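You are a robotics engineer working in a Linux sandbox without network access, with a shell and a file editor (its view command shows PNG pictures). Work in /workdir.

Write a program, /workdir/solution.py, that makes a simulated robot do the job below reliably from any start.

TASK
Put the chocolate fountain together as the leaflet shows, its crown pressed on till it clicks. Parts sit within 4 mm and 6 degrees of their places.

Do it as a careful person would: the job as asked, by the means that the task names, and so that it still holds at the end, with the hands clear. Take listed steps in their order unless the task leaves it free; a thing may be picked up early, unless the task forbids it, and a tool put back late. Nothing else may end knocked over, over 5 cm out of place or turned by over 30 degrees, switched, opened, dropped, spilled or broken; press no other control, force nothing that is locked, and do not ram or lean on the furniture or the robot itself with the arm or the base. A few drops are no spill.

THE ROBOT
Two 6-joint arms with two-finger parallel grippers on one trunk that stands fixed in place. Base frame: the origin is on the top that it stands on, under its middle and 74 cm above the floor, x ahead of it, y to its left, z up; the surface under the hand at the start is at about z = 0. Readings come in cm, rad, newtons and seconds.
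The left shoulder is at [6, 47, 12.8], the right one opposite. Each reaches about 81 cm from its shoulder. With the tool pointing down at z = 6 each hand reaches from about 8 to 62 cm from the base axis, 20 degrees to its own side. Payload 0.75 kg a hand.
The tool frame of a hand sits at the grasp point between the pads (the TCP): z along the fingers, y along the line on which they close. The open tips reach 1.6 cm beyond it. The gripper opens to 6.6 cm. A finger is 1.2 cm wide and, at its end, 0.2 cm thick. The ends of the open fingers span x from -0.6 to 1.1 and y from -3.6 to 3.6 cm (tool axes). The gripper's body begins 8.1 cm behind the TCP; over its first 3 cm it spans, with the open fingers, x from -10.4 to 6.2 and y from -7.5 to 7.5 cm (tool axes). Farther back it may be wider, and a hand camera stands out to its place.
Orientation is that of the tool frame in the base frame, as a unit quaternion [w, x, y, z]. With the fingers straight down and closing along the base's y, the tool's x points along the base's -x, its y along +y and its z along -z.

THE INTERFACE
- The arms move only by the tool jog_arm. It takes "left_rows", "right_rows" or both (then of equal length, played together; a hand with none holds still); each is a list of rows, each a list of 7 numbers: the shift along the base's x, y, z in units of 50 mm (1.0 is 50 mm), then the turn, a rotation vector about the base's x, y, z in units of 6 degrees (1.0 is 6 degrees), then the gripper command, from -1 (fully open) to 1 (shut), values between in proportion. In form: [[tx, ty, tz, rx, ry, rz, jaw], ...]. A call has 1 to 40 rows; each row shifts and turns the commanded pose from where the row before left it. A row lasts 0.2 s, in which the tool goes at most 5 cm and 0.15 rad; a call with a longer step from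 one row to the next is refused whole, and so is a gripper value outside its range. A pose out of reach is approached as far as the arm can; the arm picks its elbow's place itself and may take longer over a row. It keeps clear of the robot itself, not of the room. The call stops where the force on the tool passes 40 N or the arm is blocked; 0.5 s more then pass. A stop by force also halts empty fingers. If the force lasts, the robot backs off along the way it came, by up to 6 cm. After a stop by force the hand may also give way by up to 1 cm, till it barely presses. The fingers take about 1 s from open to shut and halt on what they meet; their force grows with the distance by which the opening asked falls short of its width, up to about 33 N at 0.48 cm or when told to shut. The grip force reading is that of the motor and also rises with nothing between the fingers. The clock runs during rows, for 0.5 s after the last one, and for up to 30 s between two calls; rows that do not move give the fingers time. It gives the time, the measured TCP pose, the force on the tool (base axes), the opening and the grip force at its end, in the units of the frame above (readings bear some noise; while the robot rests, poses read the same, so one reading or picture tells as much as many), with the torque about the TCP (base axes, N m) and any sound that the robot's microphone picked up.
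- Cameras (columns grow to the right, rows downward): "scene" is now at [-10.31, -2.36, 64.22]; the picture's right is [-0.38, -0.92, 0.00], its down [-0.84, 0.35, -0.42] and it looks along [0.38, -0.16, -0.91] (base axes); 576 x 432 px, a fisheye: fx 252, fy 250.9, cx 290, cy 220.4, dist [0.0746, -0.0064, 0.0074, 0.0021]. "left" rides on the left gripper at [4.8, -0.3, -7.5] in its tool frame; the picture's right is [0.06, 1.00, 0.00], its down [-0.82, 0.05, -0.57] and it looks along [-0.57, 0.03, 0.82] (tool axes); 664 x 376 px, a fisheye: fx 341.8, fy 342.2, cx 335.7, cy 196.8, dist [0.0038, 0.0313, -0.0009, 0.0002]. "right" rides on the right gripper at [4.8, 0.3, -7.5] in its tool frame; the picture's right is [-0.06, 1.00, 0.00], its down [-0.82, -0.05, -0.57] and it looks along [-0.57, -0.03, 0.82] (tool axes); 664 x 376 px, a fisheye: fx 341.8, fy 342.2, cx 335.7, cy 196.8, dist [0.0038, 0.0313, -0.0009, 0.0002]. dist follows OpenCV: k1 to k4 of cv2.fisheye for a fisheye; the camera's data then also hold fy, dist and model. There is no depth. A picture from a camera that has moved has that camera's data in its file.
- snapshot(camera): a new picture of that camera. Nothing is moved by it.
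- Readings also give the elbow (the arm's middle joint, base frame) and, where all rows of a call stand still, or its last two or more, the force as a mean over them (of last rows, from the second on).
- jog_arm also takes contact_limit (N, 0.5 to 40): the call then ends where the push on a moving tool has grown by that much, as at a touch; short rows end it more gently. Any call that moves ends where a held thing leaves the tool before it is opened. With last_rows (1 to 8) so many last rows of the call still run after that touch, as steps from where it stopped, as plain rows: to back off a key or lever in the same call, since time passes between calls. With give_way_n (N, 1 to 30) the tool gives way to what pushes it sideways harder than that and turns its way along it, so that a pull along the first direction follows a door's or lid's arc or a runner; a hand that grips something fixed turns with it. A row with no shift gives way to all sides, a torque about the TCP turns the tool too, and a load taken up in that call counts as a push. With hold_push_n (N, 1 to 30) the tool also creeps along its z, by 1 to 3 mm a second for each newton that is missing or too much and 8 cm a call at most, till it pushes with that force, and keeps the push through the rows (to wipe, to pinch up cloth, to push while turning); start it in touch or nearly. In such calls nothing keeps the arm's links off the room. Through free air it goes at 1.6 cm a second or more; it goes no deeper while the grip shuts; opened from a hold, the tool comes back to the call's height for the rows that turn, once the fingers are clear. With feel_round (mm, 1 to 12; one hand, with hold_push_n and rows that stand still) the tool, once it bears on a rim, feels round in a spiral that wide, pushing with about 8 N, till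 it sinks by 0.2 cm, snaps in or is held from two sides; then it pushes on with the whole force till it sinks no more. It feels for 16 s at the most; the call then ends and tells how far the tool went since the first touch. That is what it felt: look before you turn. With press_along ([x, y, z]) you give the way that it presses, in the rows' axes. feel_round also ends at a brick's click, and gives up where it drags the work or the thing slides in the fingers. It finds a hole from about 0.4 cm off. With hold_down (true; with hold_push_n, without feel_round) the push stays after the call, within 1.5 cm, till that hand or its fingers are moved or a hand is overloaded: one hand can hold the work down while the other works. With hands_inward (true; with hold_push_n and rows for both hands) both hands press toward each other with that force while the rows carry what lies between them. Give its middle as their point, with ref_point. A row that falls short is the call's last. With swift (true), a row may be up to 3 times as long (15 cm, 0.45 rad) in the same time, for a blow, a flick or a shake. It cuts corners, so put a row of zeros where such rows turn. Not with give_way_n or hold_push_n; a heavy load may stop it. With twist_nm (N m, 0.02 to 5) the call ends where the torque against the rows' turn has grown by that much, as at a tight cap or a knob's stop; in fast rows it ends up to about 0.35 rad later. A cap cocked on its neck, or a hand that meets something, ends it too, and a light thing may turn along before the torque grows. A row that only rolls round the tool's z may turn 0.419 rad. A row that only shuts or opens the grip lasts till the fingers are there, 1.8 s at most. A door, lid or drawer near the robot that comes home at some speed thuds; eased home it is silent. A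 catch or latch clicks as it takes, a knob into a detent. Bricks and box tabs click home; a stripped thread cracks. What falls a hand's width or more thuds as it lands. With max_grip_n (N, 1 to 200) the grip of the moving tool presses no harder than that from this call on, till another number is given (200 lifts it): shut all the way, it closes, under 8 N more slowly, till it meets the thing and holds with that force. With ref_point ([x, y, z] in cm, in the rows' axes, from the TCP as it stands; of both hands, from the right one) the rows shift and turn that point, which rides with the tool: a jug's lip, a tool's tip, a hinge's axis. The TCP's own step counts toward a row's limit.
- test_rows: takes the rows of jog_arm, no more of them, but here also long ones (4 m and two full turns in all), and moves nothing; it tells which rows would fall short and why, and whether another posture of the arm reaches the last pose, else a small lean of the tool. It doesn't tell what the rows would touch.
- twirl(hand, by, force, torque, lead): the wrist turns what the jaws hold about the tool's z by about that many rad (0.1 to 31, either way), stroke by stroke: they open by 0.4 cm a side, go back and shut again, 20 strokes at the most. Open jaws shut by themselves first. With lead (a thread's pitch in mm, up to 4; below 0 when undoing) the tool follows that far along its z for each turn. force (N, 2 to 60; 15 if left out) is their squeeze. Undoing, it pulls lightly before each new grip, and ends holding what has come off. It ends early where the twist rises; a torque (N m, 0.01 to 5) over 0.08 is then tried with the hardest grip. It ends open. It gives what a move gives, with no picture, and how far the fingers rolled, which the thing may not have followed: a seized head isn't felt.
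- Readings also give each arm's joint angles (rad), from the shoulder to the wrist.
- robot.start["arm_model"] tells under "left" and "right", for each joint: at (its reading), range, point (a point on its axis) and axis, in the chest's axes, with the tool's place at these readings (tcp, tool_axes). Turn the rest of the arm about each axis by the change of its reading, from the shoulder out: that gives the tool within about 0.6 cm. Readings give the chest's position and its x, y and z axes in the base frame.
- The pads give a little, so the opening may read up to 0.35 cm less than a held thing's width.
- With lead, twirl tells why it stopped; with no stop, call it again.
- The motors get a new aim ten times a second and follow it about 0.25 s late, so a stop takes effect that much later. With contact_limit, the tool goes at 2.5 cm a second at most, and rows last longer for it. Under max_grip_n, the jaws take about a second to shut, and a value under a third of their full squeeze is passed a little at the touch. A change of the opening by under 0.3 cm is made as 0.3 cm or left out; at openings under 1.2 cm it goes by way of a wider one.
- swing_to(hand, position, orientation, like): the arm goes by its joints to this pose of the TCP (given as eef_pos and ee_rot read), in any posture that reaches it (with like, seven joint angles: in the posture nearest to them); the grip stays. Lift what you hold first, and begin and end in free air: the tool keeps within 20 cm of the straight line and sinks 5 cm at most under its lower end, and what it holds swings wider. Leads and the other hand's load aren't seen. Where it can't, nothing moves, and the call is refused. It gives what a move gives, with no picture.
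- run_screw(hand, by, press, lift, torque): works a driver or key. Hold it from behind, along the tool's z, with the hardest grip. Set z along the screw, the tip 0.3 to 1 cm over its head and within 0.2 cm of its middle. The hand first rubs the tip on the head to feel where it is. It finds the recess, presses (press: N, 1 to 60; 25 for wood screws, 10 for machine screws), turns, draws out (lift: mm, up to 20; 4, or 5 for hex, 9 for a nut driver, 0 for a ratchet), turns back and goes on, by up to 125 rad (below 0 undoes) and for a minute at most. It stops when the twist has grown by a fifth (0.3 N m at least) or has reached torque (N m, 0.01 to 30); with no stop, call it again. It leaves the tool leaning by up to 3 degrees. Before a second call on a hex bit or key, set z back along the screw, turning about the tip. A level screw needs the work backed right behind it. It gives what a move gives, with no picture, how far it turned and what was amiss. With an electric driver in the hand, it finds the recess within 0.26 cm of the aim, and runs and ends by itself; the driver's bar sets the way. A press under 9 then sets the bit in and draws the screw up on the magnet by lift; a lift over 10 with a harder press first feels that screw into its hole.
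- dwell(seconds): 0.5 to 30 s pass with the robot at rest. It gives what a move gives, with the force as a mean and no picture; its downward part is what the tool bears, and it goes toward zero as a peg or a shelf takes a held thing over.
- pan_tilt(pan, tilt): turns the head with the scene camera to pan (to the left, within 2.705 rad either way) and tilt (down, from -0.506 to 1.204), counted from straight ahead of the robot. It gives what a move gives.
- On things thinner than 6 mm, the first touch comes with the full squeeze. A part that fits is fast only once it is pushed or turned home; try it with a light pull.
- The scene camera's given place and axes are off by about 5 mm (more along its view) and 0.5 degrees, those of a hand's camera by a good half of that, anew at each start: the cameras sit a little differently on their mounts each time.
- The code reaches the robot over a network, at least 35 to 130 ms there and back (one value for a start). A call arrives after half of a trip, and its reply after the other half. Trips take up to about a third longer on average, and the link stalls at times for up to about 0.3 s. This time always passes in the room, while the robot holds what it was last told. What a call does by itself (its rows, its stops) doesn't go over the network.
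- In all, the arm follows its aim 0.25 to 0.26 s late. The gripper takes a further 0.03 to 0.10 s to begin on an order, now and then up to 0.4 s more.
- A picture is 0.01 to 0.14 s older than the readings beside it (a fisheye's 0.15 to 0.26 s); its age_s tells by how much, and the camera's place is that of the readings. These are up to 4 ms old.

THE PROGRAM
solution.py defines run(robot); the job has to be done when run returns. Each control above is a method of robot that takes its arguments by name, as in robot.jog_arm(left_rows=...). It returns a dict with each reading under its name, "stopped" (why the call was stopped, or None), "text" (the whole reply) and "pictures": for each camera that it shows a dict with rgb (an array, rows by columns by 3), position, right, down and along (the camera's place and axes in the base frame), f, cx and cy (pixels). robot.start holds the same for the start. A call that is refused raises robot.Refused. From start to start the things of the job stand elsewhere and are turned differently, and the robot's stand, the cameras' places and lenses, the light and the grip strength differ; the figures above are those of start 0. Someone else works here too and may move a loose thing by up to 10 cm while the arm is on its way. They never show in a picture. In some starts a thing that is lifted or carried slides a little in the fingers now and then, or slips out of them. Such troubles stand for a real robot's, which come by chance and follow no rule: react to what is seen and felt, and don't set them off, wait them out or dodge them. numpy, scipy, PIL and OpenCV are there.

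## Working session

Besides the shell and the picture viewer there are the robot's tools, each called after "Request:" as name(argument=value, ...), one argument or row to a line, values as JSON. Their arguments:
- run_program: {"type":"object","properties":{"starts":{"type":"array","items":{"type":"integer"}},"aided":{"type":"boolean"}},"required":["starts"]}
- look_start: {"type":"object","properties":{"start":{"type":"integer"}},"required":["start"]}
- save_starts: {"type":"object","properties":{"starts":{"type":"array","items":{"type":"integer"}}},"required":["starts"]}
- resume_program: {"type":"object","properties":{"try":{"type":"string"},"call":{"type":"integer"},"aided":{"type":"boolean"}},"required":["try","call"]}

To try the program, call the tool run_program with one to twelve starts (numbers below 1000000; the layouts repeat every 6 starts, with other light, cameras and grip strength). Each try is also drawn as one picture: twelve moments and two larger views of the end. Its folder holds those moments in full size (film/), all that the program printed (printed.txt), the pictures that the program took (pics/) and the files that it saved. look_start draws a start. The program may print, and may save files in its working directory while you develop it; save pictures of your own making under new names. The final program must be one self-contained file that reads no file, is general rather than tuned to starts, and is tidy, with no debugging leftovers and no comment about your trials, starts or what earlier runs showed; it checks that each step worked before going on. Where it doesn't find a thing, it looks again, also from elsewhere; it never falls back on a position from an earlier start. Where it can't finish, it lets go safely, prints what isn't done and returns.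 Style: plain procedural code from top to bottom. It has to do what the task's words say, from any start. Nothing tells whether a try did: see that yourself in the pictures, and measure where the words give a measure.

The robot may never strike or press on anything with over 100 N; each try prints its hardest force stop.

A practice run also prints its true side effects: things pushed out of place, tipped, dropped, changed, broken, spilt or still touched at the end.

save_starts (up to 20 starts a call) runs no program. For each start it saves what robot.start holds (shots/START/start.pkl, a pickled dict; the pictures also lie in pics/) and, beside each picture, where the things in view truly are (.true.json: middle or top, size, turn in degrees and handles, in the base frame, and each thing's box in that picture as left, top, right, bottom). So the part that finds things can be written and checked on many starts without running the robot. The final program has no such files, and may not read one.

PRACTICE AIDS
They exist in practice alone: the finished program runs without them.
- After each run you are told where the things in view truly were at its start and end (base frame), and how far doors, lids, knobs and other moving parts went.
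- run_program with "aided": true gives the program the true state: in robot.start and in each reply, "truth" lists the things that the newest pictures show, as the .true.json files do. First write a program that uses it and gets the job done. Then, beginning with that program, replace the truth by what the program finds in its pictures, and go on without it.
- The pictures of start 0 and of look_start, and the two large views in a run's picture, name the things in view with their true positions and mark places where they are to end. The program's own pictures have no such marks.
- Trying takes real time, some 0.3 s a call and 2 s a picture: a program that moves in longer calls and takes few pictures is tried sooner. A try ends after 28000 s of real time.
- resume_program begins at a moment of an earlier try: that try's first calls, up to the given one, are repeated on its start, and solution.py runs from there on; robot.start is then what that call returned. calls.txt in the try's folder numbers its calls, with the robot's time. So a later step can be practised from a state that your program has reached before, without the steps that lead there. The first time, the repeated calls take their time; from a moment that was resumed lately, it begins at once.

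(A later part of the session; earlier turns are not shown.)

```bash
cd /workdir/dev; cat src/d_find.py; cat mk.py; cat src/z_dev.py
```

```text
# ---------------------------------------------------------------- finding things on the table

CELL = 0.25
GRID = np.stack(np.meshgrid(np.arange(-20, 62, CELL), np.arange(-56, 56, CELL), indexing="ij"), axis=-1)


def plainness(view):
    """1 where the picture is grey or white, as the parts are, and 0 where it is tinted like the table."""
    rgb = cv2.GaussianBlur(view.picture["rgb"].astype(np.float32), (0, 0), 0.8) + 4
    tint = (rgb[..., 0] - rgb[..., 2]) / rgb.sum(axis=2)
    table = np.array(list(itertools.product(np.arange(2, 42.0), np.arange(-35, 35.0), [0])))
    pixels = project(view.picture, camera_pose(view, W.x), table)
    pixels = pixels[((pixels > 0) & (pixels < tint.shape[::-1])).all(axis=1)]
    usual = np.percentile(sample(tint, pixels), 75) if len(pixels) else 0
    return np.clip(1.3 - 1.5 * tint / max(0.05, usual), 0, 1).astype(np.float32)


def table_scores(view, names):
    """For each part a map of how well it would match the picture, standing at each cell of the table."""
    camera = camera_pose(view, W.x)

    def flat(image, height):
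        points = np.dstack([GRID, np.full(GRID.shape[:2], height)])
        pixels = project(view.picture, camera, points).astype(np.float32)
        return cv2.remap(image, pixels[..., 0], pixels[..., 1], cv2.INTER_LINEAR)

    def offsets(radius):
        span = CELL * np.arange(-int(radius / CELL) - 2, int(radius / CELL) + 3)
        return np.stack(np.meshgrid(span, span, indexing="ij"), axis=-1)

    def band(image, height, inner, outer):
        distance = length(offsets(outer))
        kernel = ((distance >= inner) & (distance <= outer)).astype(np.float32)
        return cv2.filter2D(flat(image, height), -1, kernel / kernel.sum())

    def rim(radius, height, sign):
        slope = np.stack(np.gradient(flat(view.grey, height)), axis=-1)
        slope /= np.hypot(length(slope), 10)[..., None]
        out = offsets(radius)
        ring = np.exp(-0.5 * ((length(out) - radius) / 0.15) ** 2)
        kernel = -sign * out / radius * (ring / ring.sum())[..., None]
        return sum(cv2.filter2D(slope[..., k], -1, kernel[..., k]) for k in (0, 1))

    plain = plainness(view)
    light = plain * np.clip((view.grey - 50) / 50, 0, 1)
    dark = np.clip((75 - view.grey) / 35, 0, 1)
    scores = {}
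    for name in names:
        rims, outer = SHAPES[name]["rims"], footprint(name)
        if name == "base" and "basin" in W.built:
            terms = [rim(9.62, home("basin") + 3.4, 1) * 1.5, band(light, home("basin") + 2.5, 7.5, 9)]
        elif name == "base":
            terms = [rim(*rims[0][:3]), band(light, 7, 2.5, 6), band(dark, 8.2, 0, 1)]
        elif name == "basin":
            terms = [rim(*rims[0][:3]), rim(*rims[1][:3]), band(light, 2, 3, 8.5)]
        elif name == "column":
            terms = [rim(*rims[1][:3]), band(dark, 16.6, 0, 1), band(light, 16.6, 1.3, 1.6),
                     1 - np.mean([band(light, height, 2.9, 3.9) for height in (4, 10)], axis=0),
                     np.mean([rim(radius - 0.3, height, -1) + rim(radius, height, 1) for radius, height, *_ in rims[2:]], axis=0) * 3]
        elif name == "auger":
            core = [band(light, height, 0, 0.4) for height in np.arange(5, 18.6, 1.5)]
            around = np.mean([band(light, height, 2, 3) for height in (5, 9, 13, 17)], axis=0)
            ends = 1 - (band(light, 21, 0, 0.5) + band(plain, 1, 1.5, 3)) / 2
            terms = [np.mean(core, axis=0), np.min(core, axis=0), 1.3 - 1.5 * around, ends]
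        elif name == "crown":
            terms = [rim(*rims[0][:3]), rim(*rims[1][:3]), band(light, 2.2, 1.6, 2.5), 1 - band(light, 2, 3.2, 4.2)]
        else:
            terms = [rim(*rims[0][:3]), band(light, 1.5, outer - 2.2, outer - 1.2), band(light, 2.5, 2.6, outer - 1.2),
                     1 - band(light, 0, outer + 0.4, outer + 1.4)]
        scores[name] = np.mean(terms, axis=0) - 0.3 * (1 - np.min(terms, axis=0)) + 0.1
    return scores


def stand(name, xy, spread):
    set_part(name, [*xy, AUGER_FOOT * (name == "auger")], spread, 0.02, 0.2)


def find(view, names, reach):
    """Looks for these parts on the table, within `reach` of where they last were. Gives those that don't show."""
    scores, missing, before = table_scores(view, names), [], set(W.known)
    W.known -= set(names)
    for name in (name for name in SEARCH_ORDER if name in names):
        score, x, cov = scores[name], W.x.copy(), W.cov.copy()
        shown = "basin" if name == "base" and "basin" in W.built else name
        score[(length(GRID - spot(name)[:2]) > reach) | (length(GRID) < 7)] = 0
        for found in W.known - set(W.held) - set(W.built[1:]):
            score[length(GRID - spot(found)[:2]) < 0.9 * (footprint(name) + footprint(found))] = 0
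        for _ in range(4):
            xy = GRID.reshape(-1, 2)[score.argmax()]
            if score.max() < LEAST_SCORE.get(name, 0.6):
                break
            stand(name, xy, 1.2)
            if name == "auger" and view.camera == "scene" or update(view, [shown], only=True):
                log('found', name, spot(name), 'score %.2f' % score.max())  #dev
                break
            W.known.remove(name)
            score[length(GRID - xy) < 2] = 0
        if name not in W.known:
            W.x, W.cov = x, cov
            missing.append(name)
        elif name == "auger":
            W.furniture["holder"] = np.array([[*spot(name)[:2], *HOLDER, 0]])
    W.known |= before
    return missing


def find_leaflet(view):
    """The leaflet stands like a tent. Its front is pale, with the table before it and beside it."""
    width, depth, height = LEAFLET

    def front(across, up):
        across, up = (grid.ravel() for grid in np.meshgrid(across, up))
        return np.column_stack([depth / 2 * (up / height - 1), across, up])

    across, ends = np.linspace(-0.47, 0.47, 12) * width, np.array([-1, 1]) * width / 2
    inside = np.vstack([front(across, [0.8, 8, height - 1]), front(0.96 * ends, [2, 4, 6, 9])])
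    outside = np.vstack([front(across, [-1]), front(1.05 * ends, [1, 3, 5])])
    plain = plainness(view)
    pale, camera = plain * np.clip((view.grey - 50) / 50, 0, 1), camera_pose(view, W.x)
    middles = np.array(list(itertools.product(np.arange(30, 65.0), np.arange(-50, 50, 1.5), [0])))
    best = (0, None)
    for yaw in np.arange(-40, 41, 2.5) * DEG:
        rotation = turn([0, 0, yaw])
        score = sum(sample(image, project(view.picture, camera, middles[:, None] + points @ rotation.T)).mean(axis=1)
                    for image, points in ((pale, inside), (1 - plain, outside))) / 2
        best = max(best, (score.max(), pose(middles[score.argmax()], rotation)), key=lambda one: one[0])
    log('leaflet %.2f' % best[0], best[1][:2, 3], np.degrees(turn_vector(best[1][:3, :3]))[2])  #dev
    if best[0] > 0.65:
        face = front(np.linspace(*ends, 15), np.linspace(0.5, height, 10))
        W.furniture["leaflet"] = balls(place(best[1], np.vstack([face, face * [-1, 1, 1]])), 1.2)


def search(names):
    """Finds lost parts with the head's camera, turned if need be, and then with the hands' cameras.

    Other parts that don't show in their places are looked for near these."""
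    for pan, reach in ((0, 16 if W.built else 99), (0.5, 99), (-0.5, 99)):
        note(W.robot.pan_tilt(pan=pan, tilt=1.2))
        view = take_view("scene")
        seen = set(update(view))
        seen |= {"auger", *W.held, *W.built[0 if seen & set(W.built) else 1:]}
        if pan == 0:
            find(view, W.known - seen, 13)
        names = find(view, names, reach)
        if "leaflet" not in W.furniture:
            find_leaflet(view)
        if not names and "leaflet" in W.furniture:
            return
    for hand, (x, y) in itertools.product(HANDS, ((10, 25), (28, 20), (15, 5))):
        if names and not loaded(hand):
            with contextlib.suppress(Trouble):
                view_from(hand, np.array([x, y * side(hand), 0]), 42, 30, 180 + 30 * side(hand))
                view = take_view(hand)
                update(view)
                names = find(view, names, 99)
            park(hand)
    if names:
        raise Trouble("not found: " + ", ".join(names))


def calibrate(hand):
    """Views of the parts from several sides show the errors of the joints and of the camera's mount."""
    own = sorted(set(STEPS) - {"auger"}, key=lambda name: -side(hand) * spot(name)[1])
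    views = [("base", 36, 30, 45), ("base", 28, 55, 70), (own[1], 30, 20, 0), (own[0], 28, 45, 20), ("base", 26, 20, 25)]
    good = 0
    for name, distance, lean, turned in views + views[::-1]:
        with contextlib.suppress(Trouble):
            view_from(hand, spot(name) + [0, 0, 4], distance, lean, 180 + turned * side(hand))
            good += len(look(hand, name, fingers=good < 2)) > 1
        if good == len(views):
            return
    raise Trouble(f"the {hand} camera doesn't show the parts")


#!/usr/bin/env python3
"""mk.py dev [checkpoint.pkl] | final"""
import sys,glob,re,pickle
src=''.join(open(f).read() for f in sorted(glob.glob('/workdir/dev/src/[a-y]_*.py')))
if sys.argv[1]=='final':
    src=''.join(l for l in src.splitlines(True) if not l.rstrip().endswith('#dev'))
else:
    src+=open('/workdir/dev/src/z_dev.py').read()
    if len(sys.argv)>2:
        b=open(sys.argv[2],'rb').read(); print('resume at call',pickle.loads(b)[0]); src=src.replace('RESUME = None','RESUME = %r'%b)
import os
if os.environ.get('EXP'): src+=open(os.environ['EXP']).read()
compile(src,'solution.py','exec'); open('/workdir/solution.py','w').write(src)


# ================= development only
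import pickle, traceback, os
np.set_printoptions(precision=2, suppress=True, linewidth=200)
TN = {'base': 'fountain base', 'basin': 'fountain basin', 'column': 'fountain column', 'crown': 'fountain crown'}
D = SimpleNamespace(calls=0, truth={}, views=[], out=open('log.txt', 'w'), wall={}, t0=time.monotonic(), last=None)
RESUME = None
def log(*a):
    print(D.calls, *[round(v, 2) if isinstance(v, float) else v for v in a], file=D.out, flush=True)
class Proxy:
    def __init__(s, robot): s.r = robot; s.start = robot.start; s.Refused = robot.Refused
    def __getattr__(s, k):
        def call(**kw):
            D.calls += 1
            t0 = time.monotonic()
            try: r = getattr(s.r, k)(**kw)
            except s.r.Refused as e:
                log('REFUSED', k, e); raise
            key = k + ('1' if k == 'jog_arm' and len(kw.get('left_rows') or kw.get('right_rows')) < 4 else '')
            D.wall.setdefault(key, []).append(time.monotonic() - t0)
            if k == 'snapshot': D.truth = {o['name']: o for o in r.get('truth', [])}
            odd = [l for l in r.get('text', '').split('\n') if any(w in l for w in ('out of reach', 'sound', 'heard', 'click', 'thud', 'short', 'left the'))]
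            if r.get('stopped') or odd: log('  !!', k, r.get('stopped'), str(odd)[:300])
            if r.get('stopped'): log('  at', r.get('left_eef_pos'), r.get('right_eef_pos'), r.get('left_opening'), r.get('right_opening'), 't', r.get('t'))
            return r
        return call
def dev_state():
    return pickle.loads(pickle.dumps({k: ({a: b for a, b in v.items() if a != 'pictures'} if k == 'read' else v) for k, v in vars(W).items() if k != 'robot'}))
_take = take_view
def take_view(camera):
    v = _take(camera); D.last = dev_state(); return v
def true_origin(name):
    o = D.truth.get(TN.get(name, name))
    if o: return np.array([*o['centre']]), o['tilt']
def dev_view(view, first, seen, names):
    im = view.picture['rgb'].copy(); tag = 'o' if view.outline else ''
    big = cv2.resize(np.dstack([(2 * view.grey).clip(0, 255).astype(np.uint8)] * 3) if tag else im, None, fx=2, fy=2, interpolation=cv2.INTER_CUBIC)
    for n in names:
        e = expected_edges(view, n, W.x)
        if e is None: continue
        for p in project(view.picture, camera_pose(view, W.x), place(frame_of(view, n, W.x), e.points))[::2]:
            cv2.circle(big, tuple((2 * p + 0.5).round().astype(int).tolist()), 1, (0, 255, 0) if n in seen else (255, 0, 0), -1)
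    cv2.imwrite('v%04d%s.jpg' % (D.calls, tag), big[..., ::-1], [1, 80])
    pickle.dump(dict(state=D.last, camera=view.camera, first=first, truth=D.truth, picture={**view.picture, 'rgb': cv2.imencode('.png', im)[1]}), open('v%04d.pkl' % D.calls, 'wb'))
    errs = []
    for n in dict.fromkeys([*first, *['base' for f in first if f in W.held]]):
        t = true_origin(n)
        if t is not None and n in W.known:
            errs.append('%s d=%s tilt %.1f/%s' % (n[:5], place(part_pose(n), [0, 0, SHAPES[n]['solid'][-1][1] / 2]) - t[0], tilt_of(n), t[1]))
    log('look', view.camera + tag, [s[:5] for s in seen], *errs, 'MISSING %s' % [n for n in first if n not in seen] if set(first) - set(seen) else '')
def dev_checkpoint(name):
    log('=====', name, 't=%.0f' % W.read['t'], 'wall %.0f' % (time.monotonic() - D.t0)); pickle.dump((D.calls, dev_state()), open('check_%s.pkl' % name.split()[0], 'wb'))
_prepare = prepare
def prepare():
    if not RESUME: return _prepare()
    D.calls, state = pickle.loads(RESUME); read = W.read; vars(W).update(state)
    if 'left_eef_pos' in read: note(read)
_begin = begin
def begin(robot):
    if not RESUME: return _begin(robot)
    W.robot = robot; W.read = robot.start
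_run = run
def run(robot):
    try: _run(Proxy(robot))
    except Exception:
        log(traceback.format_exc()); print(traceback.format_exc()[-600:])
    log('end t=%.0f' % W.read['t'], 'wall %.0f cpu %.0f' % (time.monotonic() - D.t0, time.process_time()), {k: (len(v), round(sum(v))) for k, v in D.wall.items()})
```

```bash
cd /workdir/dev; cat src/e_job.py
```

```text
# ---------------------------------------------------------------- taking a part

def grip_pose(name, rotation):
    return pose(place(part_pose(name), [0, 0, STEPS[name].grip]) - rotation @ GRIP_POINT, rotation)


def can_fit(name, lean):
    """Whether the hand reaches the part's place with this lean."""
    step = STEPS[name]
    return any(all(slack(W.hand, pose(spot(step.onto) + [0, 0, height + step.grip], attitude(heading, lean))) > 0.03
                   for height in (step.clear + 1.5, step.seat)) for heading in range(0, 360, 8))


def holds(name):
    return -0.6 < W.read[W.hand + "_opening"] - STEPS[name].width < 0.35


def see(hand, name):
    """Looks till the part shows, allowing more each time for its having shifted. Gives the parts seen."""
    for _ in range(3):
        seen = look(hand, name)
        if name in seen:
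            return seen
        loosen_load(name, 2) if name in W.held else loosen("base" if name in W.built else name, 0.4, 0, 0)
    raise Trouble(f"the {name} is not where it should be")


def pick(name):
    step, hand = STEPS[name], W.hand
    options = []
    for rank, lean in enumerate(lean for lean in step.leans if can_fit(name, lean)):
        for heading in range(0, 360, 8):
            tool = grip_pose(name, attitude(heading, lean))
            again = sum(angle_between(tool, before) < 12 for before in W.tried)
            options.append((0.7 * rank + again + abs(heading - 180 - 30 * side(hand)) / 90, [raised(tool, 7), tool]))
    rotation = go_best(hand, options, near=[name])[1][:3, :3]
    W.tried.append(rotation)
    for spread, height, stride, within in ((0.4, 2.8, 1.8, 0.25), (0.1, 0, 0.8, 0.15)):
        loosen(name, spread, 0, 0)
        see(hand, name)
        if not descend(hand, raised(grip_pose(name, rotation), height), GRIP_POINT, stride, within):
            raise Trouble(f"something is in the way of the fingers at the {name}")
    W.source = part_pose(name)
    set_jaw(hand, 1)
    log('gripped', W.read[hand + '_opening'], W.read[hand + '_finger_force'], miss(hand, grip_pose(name, rotation), GRIP_POINT))  #dev
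    if not holds(name):
        raise Trouble(f"the fingers missed the {name}")
    # The pads centre the part between them and set it parallel to themselves.
    inside = np.linalg.inv(hand_pose(hand)) @ part_pose(name)
    lean = np.arctan2(inside[0, 2], -inside[2, 2]) / DEG
    W.held[name] = hand, pose(place(inside, [0, 0, step.grip]) * [1, 0, 1], attitude(0, lean).T)
    set_part(name, [0, 0, 0], 0.04, 0.05, 0.2)
    shift_by(hand, [0, 0, 4.5], 0.8)
    if not holds(name):
        raise Trouble(f"the {name} has slipped out")
    loosen_load(name, 1.5)
    see(hand, name)


# ---------------------------------------------------------------- fitting a part

def carrying(name, heading, height):
    """The tool's pose that holds the part upright, this high on the axis of the part that it goes onto."""
    step = STEPS[name]
    tool = np.linalg.inv(part_pose(name)) @ hand_pose(W.hand)
    target = place(part_pose(step.onto), [0, 0, height])
    return pose(target, turn([0, 0, (heading - heading_of(tool)) * DEG])) @ tool


def height_over(name):
    return spot(name)[2] - spot(STEPS[name].onto)[2]


def over_base(name):
    return length(spot(name)[:2] - spot("base")[:2]) < 3


def lower(name, heading, height, stride, within=9.0, upright=False, nudge=(0, 0, 0)):
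    """Lowers the part to this height, steering that point of it which is in the close fit."""
    step = STEPS[name]
    lead = step.grip if "tier" in name else max(0, step.gates[0] - height)
    point = place(np.linalg.inv(hand_pose(W.hand)) @ part_pose(name), [0, 0, lead])
    goal = pose(turn([0, 0, heading * DEG]) @ nudge) @ carrying(name, heading, height)
    return descend(W.hand, goal, point, stride, within, upright)


def post_watch(name):
    """The other hand's camera watches from the side where the part's own hand can't see it go in. Gives its view."""
    step = STEPS[name]
    helper = other(W.hand)
    view_from(helper, place(part_pose(step.onto), [0, 0, step.gates[0] + 2]), 19, 85, 180 + 35 * side(helper))
    loosen_stack(1.5)
    see(helper, step.onto)
    return take_view(helper)


def loosen_stack(amount):
    loosen("base", 0.1 * amount, 0.05 * amount, 0)
    for name in set(W.built) & {"column", "auger"}:
        loosen(name, 0.03, 0, 0)


def check_load(name, backdrop, amount):
    """Measures anew how the part sits in the fingers, since it may have slid, and where it is to go.

    Tells whether the base or a part on it showed."""
    step = STEPS[name]
    if not holds(name):
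        raise Trouble(f"the {name} has slipped out")
    loosen_load(name, amount)
    loosen_stack(amount)
    seen = []
    if backdrop:
        view = take_view(backdrop.camera)
        seen += update(view, [step.onto])
        if not update(against(view, backdrop), [name], only=True):
            loosen_load(name, 3)
            update(against(view, backdrop), [name], only=True)
    # From above, the auger can't be told from the bright parts below it.
    seen += look(W.hand) if name == "auger" else see(W.hand, name)
    return bool(set(seen) & set(W.built))


def pass_gate(name, heading, gate, backdrop):
    step = STEPS[name]
    for attempt, nudge in enumerate(NUDGES):
        if lower(name, heading, gate + 1.3, 1.2, 0.15, attempt > 0, nudge):
            check_load(name, backdrop, 0.4)
            if (lower(name, heading, gate + 0.35, 0.4, 0.08, nudge=nudge)
                    and lower(name, heading, max(gate - 0.8, step.seat + 0.5), 0.3, nudge=nudge)):
                return
        log('caught', height_over(name))  #dev
        shift_by(W.hand, [0, 0, 2.5], 0.6)
        check_load(name, backdrop, 1)
    raise Trouble(f"the {name} doesn't go in")


def set_down(name, heading):
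    """Lowers the part onto its seat. The auger slides the last bit by itself, since the fingers would meet the column."""
    seat = STEPS[name].seat + 0.9 * (name == "auger")
    for _ in range(3):
        if height_over(name) < seat + 1 or lower(name, heading, seat + 0.7, 1.2):
            lower(name, heading, seat - 0.05, 0.35)
        log('lowered', height_over(name))  #dev
        if height_over(name) < seat + 0.5 and holds(name):
            return
        shift_by(W.hand, [0, 0, 1.5], 0.6)
        if name != "auger":
            check_load(name, None, 1)
    raise Trouble(f"the {name} sticks on the way down")


def press_crown():
    """Presses a little harder each time, till the click is heard."""
    for force in (15, 20, 24, 28, 30):
        if not W.clicked and height_over("crown") > STEPS["crown"].seat - 0.8:
            play(W.hand, [[0, 0, 0, 0, 0, 0, 1.0]] * 8, hold_push_n=force, press_along=[0, 0, -1])
            log('press', force, height_over('crown'), W.read['right_contact_force'], W.clicked)  #dev
    if not W.clicked:
        raise Trouble("the crown hasn't clicked")


def release(name):
    """Opens the fingers just enough to be free of the part and draws them up."""
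    W.held.pop(name, None)
    set_jaw(W.hand, np.clip(1 - 4 * STEPS[name].width / FULL_OPENING, -1, W.jaw[W.hand]))
    shift_by(W.hand, [0, 0, 6], 1)
    if W.jaw[W.hand] > -1:
        set_jaw(W.hand, -1)


def in_place(name):
    """Counts the part as fitted if it shows in its place, from here or from further above."""
    hand, height = W.hand, SHAPES[name]["solid"][-1][1]
    W.built.append(name)
    set_part(name, [0, 0, 0], 0.04, 0.1, 0.3 if name == "auger" else 0.1)
    for distance, turned in ((0, 0), (16, 65), (20, 35)):
        with contextlib.suppress(Trouble):
            if distance:
                view_from(hand, spot(name) + [0, 0, height], distance, 40, 180 + turned * side(hand))
            loosen_stack(1)
            see(hand, name)
            return True
    W.built.remove(name)
    return False


def put(name, base_checked):
    step, hand = STEPS[name], W.hand
    backdrop = post_watch(name) if "sides" in SHAPES[name] else None
    options = [(abs(heading - 180 - 65 * side(hand)) / 40, [carrying(name, heading, step.clear + 1.5), carrying(name, heading, step.seat)])
               for heading in range(0, 360, 8)]
    heading = heading_of(go_best(hand, options, near=W.built)[0])
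    lower(name, heading, step.clear, 0.8, 0.2, True)
    if not check_load(name, backdrop, 1) and not base_checked:
        raise Trouble("the base is not where it should be")
    lower(name, heading, step.clear - 0.5, 0.8, 0.2, True)
    W.clicked = False
    for gate in step.gates:
        pass_gate(name, heading, gate, backdrop)
    set_down(name, heading)
    if name == "crown":
        press_crown()


def recover(name):
    """Takes the hands out of the way and looks where the parts are now."""
    if name in W.held and over_base(name):
        shift_by(W.hand, [0, 0, max(0.5, STEPS[name].clear + 1.5 - height_over(name))], 1)
    for hand in (W.hand, other(W.hand)):
        park(hand)
    search({name} - W.known)


def fit(name):
    W.tried = []
    for attempt in range(5):
        seated = False
        try:
            if name not in W.held:
                W.hand = HANDS[int(spot(name)[1] < 0)]
                park(other(W.hand))
                pick(name)
            put(name, attempt > 0)
            seated = True
        except Trouble as trouble:
            print(f"{name}: {trouble}")
            log('TROUBLE', trouble)  #dev
        if seated or not (name in W.held and holds(name)):
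            last, fitted = spot(name), over_base(name) and (name != "crown" or W.clicked)
            release(name)
            if fitted and in_place(name):
                return
            stand(name, last[:2], 2)
            W.known.remove(name)
        recover(name)
    raise Trouble(f"the {name} could not be fitted")


def put_back(name):
    """Stands a held part where it came from."""
    tool = np.linalg.inv(part_pose(name)) @ hand_pose(W.hand)
    goals = [W.source @ pose([0, 0, 0], turn([0, 0, turned * DEG])) @ tool for turned in range(0, 360, 10)]
    above = go_best(W.hand, [(0, [raised(goal, 5), raised(goal, 3)]) for goal in goals])[0]
    for nudge in NUDGES[1:]:
        descend(W.hand, pose(2 * nudge) @ raised(above, -5), place(np.linalg.inv(tool), [0, 0, 0]), 0.6)
        if spot(name)[2] < W.source[2, 3] + 1:
            break
        shift_by(W.hand, [0, 0, 2], 0.6)
    release(name)
    stand(name, W.source[:2, 3], 1)


def clear_view():
    """Lifts both hands and takes them to the sides, out of the head camera's view of the table."""
    for hand in HANDS:
        start = hand_pose(hand)
        follow(hand, [raised(start, max(0, PARK[2] - start[2, 3])), pose(PARK * [1, side(hand), 1], attitude(180, 0))])


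def prepare():
    clear_view()
    search(list(SHAPES))
    for hand in HANDS[::-1]:
        park(other(hand))
        calibrate(hand)
    W.built.append("base")


def run(robot):
    begin(robot)
    try:
        prepare()
        for name in STEPS:
            if name in W.built: continue  #dev
            dev_checkpoint(name)  #dev
            fit(name)
        print("The fountain is put together, and its crown has clicked.")
    except (Trouble, robot.Refused) as trouble:
        print(f"Stopped: {trouble}. Not fitted: {', '.join(name for name in STEPS if name not in W.built)}.")
        for name in list(W.held):
            with contextlib.suppress(Trouble, robot.Refused):
                put_back(name)
    for hand in HANDS:
        with contextlib.suppress(Trouble, robot.Refused):
            park(hand)
```

```bash
cd /workdir/dev; cp -r src src_033; ./mk.py dev
```

```text
(no output)
```

Request:
run_program(
  starts=[14,16,17,18,19,20,21,22],
  aided=true,
)

```text
start 14: the program ran to its end; ended at 472 s after 461 calls; force stops 0; side effects: none; picture: runs/034_start14/film.png
truly, at the start (base frame, cm): fountain base middle [14.9, 3.6, 4.7], turned -94.0 degrees; fountain basin middle [7.4, 26.1, 1.7], turned -74.0 degrees; fountain column middle [25.2, 20.0, 8.3], turned -78.0 degrees; auger middle [25.0, 29.9, 9.8], turned -94.0 degrees; large tier middle [19.0, -31.3, 2.3], turned -92.0 degrees; medium tier middle [-0.4, -15.1, 2.1], turned -84.0 degrees; small tier middle [1.3, -28.4, 1.9], turned -108.0 degrees; fountain crown middle [13.3, -14.9, 1.4], turned -110.0 degrees; leaflet middle [44.0, -19.6, 13.3], turned -97.0 degrees; auger holder middle [25.0, 29.9, 1.4], turned -94.0 degrees
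truly, at the end (base frame, cm): fountain base middle [14.9, 3.6, 4.7], turned -94.0 degrees; fountain basin middle [14.9, 3.6, 8.7], turned -44.0 degrees; fountain column middle [15.0, 3.6, 15.7], turned -23.0 degrees; auger middle [14.9, 3.6, 16.2], turned -74.0 degrees; large tier middle [15.1, 3.6, 13.1], turned 166.0 degrees; medium tier middle [15.1, 3.7, 17.1], turned -107.0 degrees; small tier middle [15.0, 3.7, 20.7], turned -172.0 degrees; fountain crown middle [15.0, 3.6, 24.3], turned -138.0 degrees; auger holder middle [25.0, 29.9, 1.4], turned -94.0 degrees; leaflet middle [44.0, -19.6, 13.3], turned -97.0 degrees; taper candle middle [19.9, -84.0, 7.0], turned -90.0 degrees
The fountain is put together, and its crown has clicked.

start 16: the program ran to its end; ended at 524 s after 493 calls; force stops 0; side effects: none; picture: runs/034_start16/film.png
truly, at the start (base frame, cm): fountain base middle [17.9, 2.8, 4.7], turned -83.0 degrees; fountain basin middle [9.1, 23.3, 1.7], turned -92.0 degrees; fountain column middle [28.1, 16.6, 8.3], turned -94.0 degrees; auger middle [31.9, 27.5, 9.8], turned -68.0 degrees; large tier middle [22.9, -33.0, 2.3], turned -117.0 degrees; medium tier middle [-0.5, -14.4, 2.1], turned -90.0 degrees; small tier middle [5.7, -32.2, 1.9], turned -56.0 degrees; fountain crown middle [10.0, -17.4, 1.4], turned -71.0 degrees; leaflet middle [46.2, -28.4, 13.3], turned -91.0 degrees; auger holder middle [31.9, 27.5, 1.4], turned -68.0 degrees
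truly, at the end (base frame, cm): fountain base middle [17.9, 2.8, 4.7], turned -83.0 degrees; fountain basin middle [17.9, 2.9, 8.7], turned -131.0 degrees; fountain column middle [17.9, 2.9, 15.7], turned -37.0 degrees; auger middle [17.9, 2.8, 16.2], turned -52.0 degrees; large tier middle [17.9, 3.0, 13.1], turned -111.0 degrees; medium tier middle [17.8, 2.9, 17.1], turned -131.0 degrees; small tier middle [17.8, 3.0, 20.7], turned -153.0 degrees; fountain crown middle [17.9, 2.9, 24.3], turned -103.0 degrees; leaflet middle [46.2, -28.4, 13.3], turned -91.0 degrees; auger holder middle [31.6, 27.6, 1.4], turned -68.0 degrees; taper candle middle [19.9, -84.0, 7.0], turned -90.0 degrees; taper candle middle [14.1, -84.0, 7.0], turned -90.0 degrees
basin: the basin is not where it should be
column: the left hand finds no clear way
The fountain is put together, and its crown has clicked.

start 17: the program ran to its end; ended at 482 s after 468 calls; force stops 0; side effects: none; picture: runs/034_start17/film.png
truly, at the start (base frame, cm): fountain base middle [19.9, 0.7, 4.7], turned -81.0 degrees; fountain basin middle [7.0, 22.5, 1.7], turned -84.0 degrees; fountain column middle [22.9, 14.2, 8.3], turned -84.0 degrees; auger middle [34.1, 25.5, 9.8], turned -81.0 degrees; large tier middle [23.4, -30.1, 2.3], turned -76.0 degrees; medium tier middle [-0.3, -12.5, 2.1], turned -81.0 degrees; small tier middle [2.7, -26.0, 1.9], turned -81.0 degrees; fountain crown middle [26.5, -14.9, 1.4], turned -91.0 degrees; leaflet middle [49.5, -21.4, 13.3], turned -107.0 degrees; auger holder middle [34.1, 25.5, 1.4], turned -81.0 degrees
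truly, at the end (base frame, cm): fountain base middle [19.9, 0.7, 4.7], turned -81.0 degrees; fountain basin middle [19.9, 0.8, 8.7], turned -68.0 degrees; fountain column middle [19.9, 0.8, 15.7], turned -92.0 degrees; auger middle [19.9, 0.8, 16.2], turned -64.0 degrees; large tier middle [19.9, 0.9, 13.1], turned -74.0 degrees; medium tier middle [19.9, 0.9, 17.1], turned -120.0 degrees; small tier middle [19.9, 0.9, 20.7], turned -137.0 degrees; fountain crown middle [19.9, 0.8, 24.3], turned -82.0 degrees; auger holder middle [33.6, 25.6, 1.4], turned -81.0 degrees; leaflet middle [49.5, -21.4, 13.3], turned -107.0 degrees; taper candle middle [19.9, -84.0, 7.0], turned -90.0 degrees
The fountain is put together, and its crown has clicked.

start 18: the program ran to its end; ended at 495 s after 493 calls; force stops 0; side effects: none; picture: runs/034_start18/film.png
truly, at the start (base frame, cm): fountain base middle [18.3, 1.1, 4.7], turned -94.0 degrees; fountain basin middle [4.6, 24.9, 1.7], turned -102.0 degrees; fountain column middle [35.3, 12.1, 8.3], turned -75.0 degrees; auger middle [32.6, 29.9, 9.8], turned -91.0 degrees; large tier middle [24.4, -31.0, 2.3], turned -91.0 degrees; medium tier middle [10.0, -16.1, 2.1], turned -85.0 degrees; small tier middle [7.8, -32.5, 1.9], turned -119.0 degrees; fountain crown middle [23.1, -18.0, 1.4], turned -88.0 degrees; auger holder middle [32.6, 29.9, 1.4], turned -92.0 degrees; leaflet middle [45.3, -17.4, 13.3], turned -96.0 degrees
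truly, at the end (base frame, cm): fountain base middle [18.3, 1.1, 4.7], turned -94.0 degrees; fountain basin middle [18.4, 1.1, 8.7], turned -70.0 degrees; fountain column middle [18.4, 1.2, 15.7], turned -44.0 degrees; auger middle [18.3, 1.1, 16.2], turned -100.0 degrees; large tier middle [18.4, 1.2, 13.1], turned -92.0 degrees; medium tier middle [18.4, 1.2, 17.1], turned -102.0 degrees; small tier middle [18.4, 1.2, 20.7], turned 134.0 degrees; fountain crown middle [18.4, 1.2, 24.3], turned -82.0 degrees; auger holder middle [32.2, 30.0, 1.4], turned -91.0 degrees; taper candle middle [19.9, -84.0, 7.0], turned -90.0 degrees; taper candle middle [14.1, -84.0, 7.0], turned -90.0 degrees
large tier: the right arm was stopped: stopped in row 5 (right hand): the held thing left the tool; the commanded pose is now the measured one
The fountain is put together, and its crown has clicked.

start 19: the program ran to its end; ended at 465 s after 437 calls; force stops 0; side effects: none; picture: runs/034_start19/film.png
truly, at the start (base frame, cm): fountain base middle [16.6, 3.5, 4.7], turned -78.0 degrees; fountain basin middle [6.6, 25.0, 1.7], turned -89.0 degrees; fountain column middle [30.8, 14.2, 8.3], turned -115.0 degrees; auger middle [32.2, 25.7, 9.8], turned -73.0 degrees; large tier middle [20.6, -33.8, 2.3], turned -75.0 degrees; medium tier middle [0.4, -18.4, 2.1], turned -94.0 degrees; small tier middle [1.9, -31.4, 1.9], turned -95.0 degrees; fountain crown middle [17.1, -17.0, 1.4], turned -57.0 degrees; leaflet middle [50.5, -18.6, 13.3], turned -105.0 degrees; auger holder middle [32.2, 25.7, 1.4], turned -73.0 degrees
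truly, at the end (base frame, cm): fountain base middle [16.6, 3.5, 4.7], turned -78.0 degrees; fountain basin middle [16.6, 3.5, 8.7], turned -40.0 degrees; fountain column middle [16.6, 3.5, 15.7], turned -66.0 degrees; auger middle [16.6, 3.5, 16.2], turned -67.0 degrees; large tier middle [16.6, 3.5, 13.1], turned -97.0 degrees; medium tier middle [16.6, 3.5, 17.1], turned -125.0 degrees; small tier middle [16.6, 3.5, 20.7], turned 169.0 degrees; fountain crown middle [16.6, 3.5, 24.3], turned -90.0 degrees; auger holder middle [31.7, 25.9, 1.4], turned -73.0 degrees; taper candle middle [19.9, -84.0, 7.0], turned -90.0 degrees
The fountain is put together, and its crown has clicked.

start 20: the program ran to its end; ended at 471 s after 466 calls; force stops 0; side effects: none; picture: runs/034_start20/film.png
truly, at the start (base frame, cm): fountain base middle [14.9, 3.6, 4.7], turned -94.0 degrees; fountain basin middle [7.4, 26.1, 1.7], turned -74.0 degrees; fountain column middle [25.2, 20.0, 8.3], turned -78.0 degrees; auger middle [25.0, 29.9, 9.8], turned -94.0 degrees; large tier middle [19.0, -31.3, 2.3], turned -92.0 degrees; medium tier middle [-0.4, -15.1, 2.1], turned -84.0 degrees; small tier middle [1.3, -28.4, 1.9], turned -108.0 degrees; fountain crown middle [13.3, -14.9, 1.4], turned -110.0 degrees; leaflet middle [44.1, -19.5, 13.3], turned -97.0 degrees; auger holder middle [25.0, 29.9, 1.4], turned -94.0 degrees
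truly, at the end (base frame, cm): fountain base middle [14.9, 3.6, 4.7], turned -94.0 degrees; fountain basin middle [14.9, 3.6, 8.7], turned -51.0 degrees; fountain column middle [14.9, 3.7, 15.7], turned -29.0 degrees; auger middle [14.9, 3.6, 16.2], turned -75.0 degrees; large tier middle [14.9, 3.7, 13.1], turned 164.0 degrees; medium tier middle [14.9, 3.7, 17.1], turned -111.0 degrees; small tier middle [14.8, 3.7, 20.7], turned -171.0 degrees; fountain crown middle [14.9, 3.7, 24.3], turned -140.0 degrees; auger holder middle [24.6, 30.0, 1.4], turned -94.0 degrees; leaflet middle [44.1, -19.5, 13.3], turned -97.0 degrees; taper candle middle [19.9, -84.0, 7.0], turned -90.0 degrees
The fountain is put together, and its crown has clicked.

start 21: the program ran to its end; ended at 480 s after 476 calls; force stops 0; side effects: none; picture: runs/034_start21/film.png
truly, at the start (base frame, cm): fountain base middle [16.2, 1.2, 4.7], turned -104.0 degrees; fountain basin middle [3.5, 23.4, 1.7], turned -95.0 degrees; fountain column middle [19.7, 20.5, 8.3], turned -56.0 degrees; auger middle [30.4, 17.7, 9.8], turned -80.0 degrees; large tier middle [18.8, -28.3, 2.3], turned -93.0 degrees; medium tier middle [1.7, -16.5, 2.1], turned -99.0 degrees; small tier middle [1.9, -30.2, 1.9], turned -82.0 degrees; fountain crown middle [12.5, -14.5, 1.4], turned -90.0 degrees; auger holder middle [30.4, 17.7, 1.4], turned -80.0 degrees; leaflet middle [47.6, -19.3, 13.3], turned -105.0 degrees
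truly, at the end (base frame, cm): fountain base middle [16.2, 1.2, 4.7], turned -104.0 degrees; fountain basin middle [16.2, 1.2, 8.7], turned -63.0 degrees; fountain column middle [16.2, 1.3, 15.7], turned -54.0 degrees; auger middle [16.2, 1.2, 16.2], turned -69.0 degrees; large tier middle [16.2, 1.4, 13.1], turned -99.0 degrees; medium tier middle [16.2, 1.3, 17.1], turned -141.0 degrees; small tier middle [16.1, 1.3, 20.7], turned -132.0 degrees; fountain crown middle [16.2, 1.3, 24.3], turned -98.0 degrees; taper candle middle [19.9, -84.0, 7.0], turned -90.0 degrees; taper candle middle [14.1, -84.0, 7.0], turned -90.0 degrees
small tier: the small tier is not where it should be
The fountain is put together, and its crown has clicked.

start 22: the program ran to its end; ended at 475 s after 469 calls; force stops 0; side effects: ft medium is still touched; picture: runs/034_start22/film.png
truly, at the start (base frame, cm): fountain base middle [17.9, 2.8, 4.7], turned -83.0 degrees; fountain basin middle [9.1, 23.3, 1.7], turned -92.0 degrees; fountain column middle [28.1, 16.6, 8.3], turned -94.0 degrees; auger middle [31.9, 27.5, 9.8], turned -68.0 degrees; large tier middle [22.9, -33.0, 2.3], turned -117.0 degrees; medium tier middle [-0.5, -14.4, 2.1], turned -90.0 degrees; small tier middle [5.7, -32.2, 1.9], turned -56.0 degrees; fountain crown middle [10.0, -17.4, 1.4], turned -71.0 degrees; leaflet middle [46.2, -28.4, 13.3], turned -91.0 degrees; auger holder middle [31.9, 27.5, 1.4], turned -68.0 degrees
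truly, at the end (base frame, cm): fountain base middle [17.9, 2.8, 4.7], turned -83.0 degrees; fountain basin middle [17.8, 2.9, 8.7], turned -101.0 degrees; fountain column middle [17.8, 2.9, 15.7], turned -108.0 degrees; auger middle [17.9, 2.8, 16.2], turned -49.0 degrees; large tier middle [17.8, 2.9, 13.1], turned -112.0 degrees; medium tier middle [16.5, 4.0, 30.3], turned -159.0 degrees; small tier middle [5.7, -32.2, 1.9], turned -56.0 degrees; fountain crown middle [10.0, -17.4, 1.4], turned -71.0 degrees; auger holder middle [31.5, 27.6, 1.4], turned -68.0 degrees
column: the left arm was stopped: stopped in row 7 (left hand): the held thing left the tool; the commanded pose is now the measured one
column: the right arm was stopped: stopped in row 11 (left hand): the held thing left the tool; the commanded pose is now the measured one
medium tier: the base is not where it should be
medium tier: the medium tier doesn't go in
Stopped: the right hand finds no clear way. Not fitted: medium tier, small tier, crown.
```

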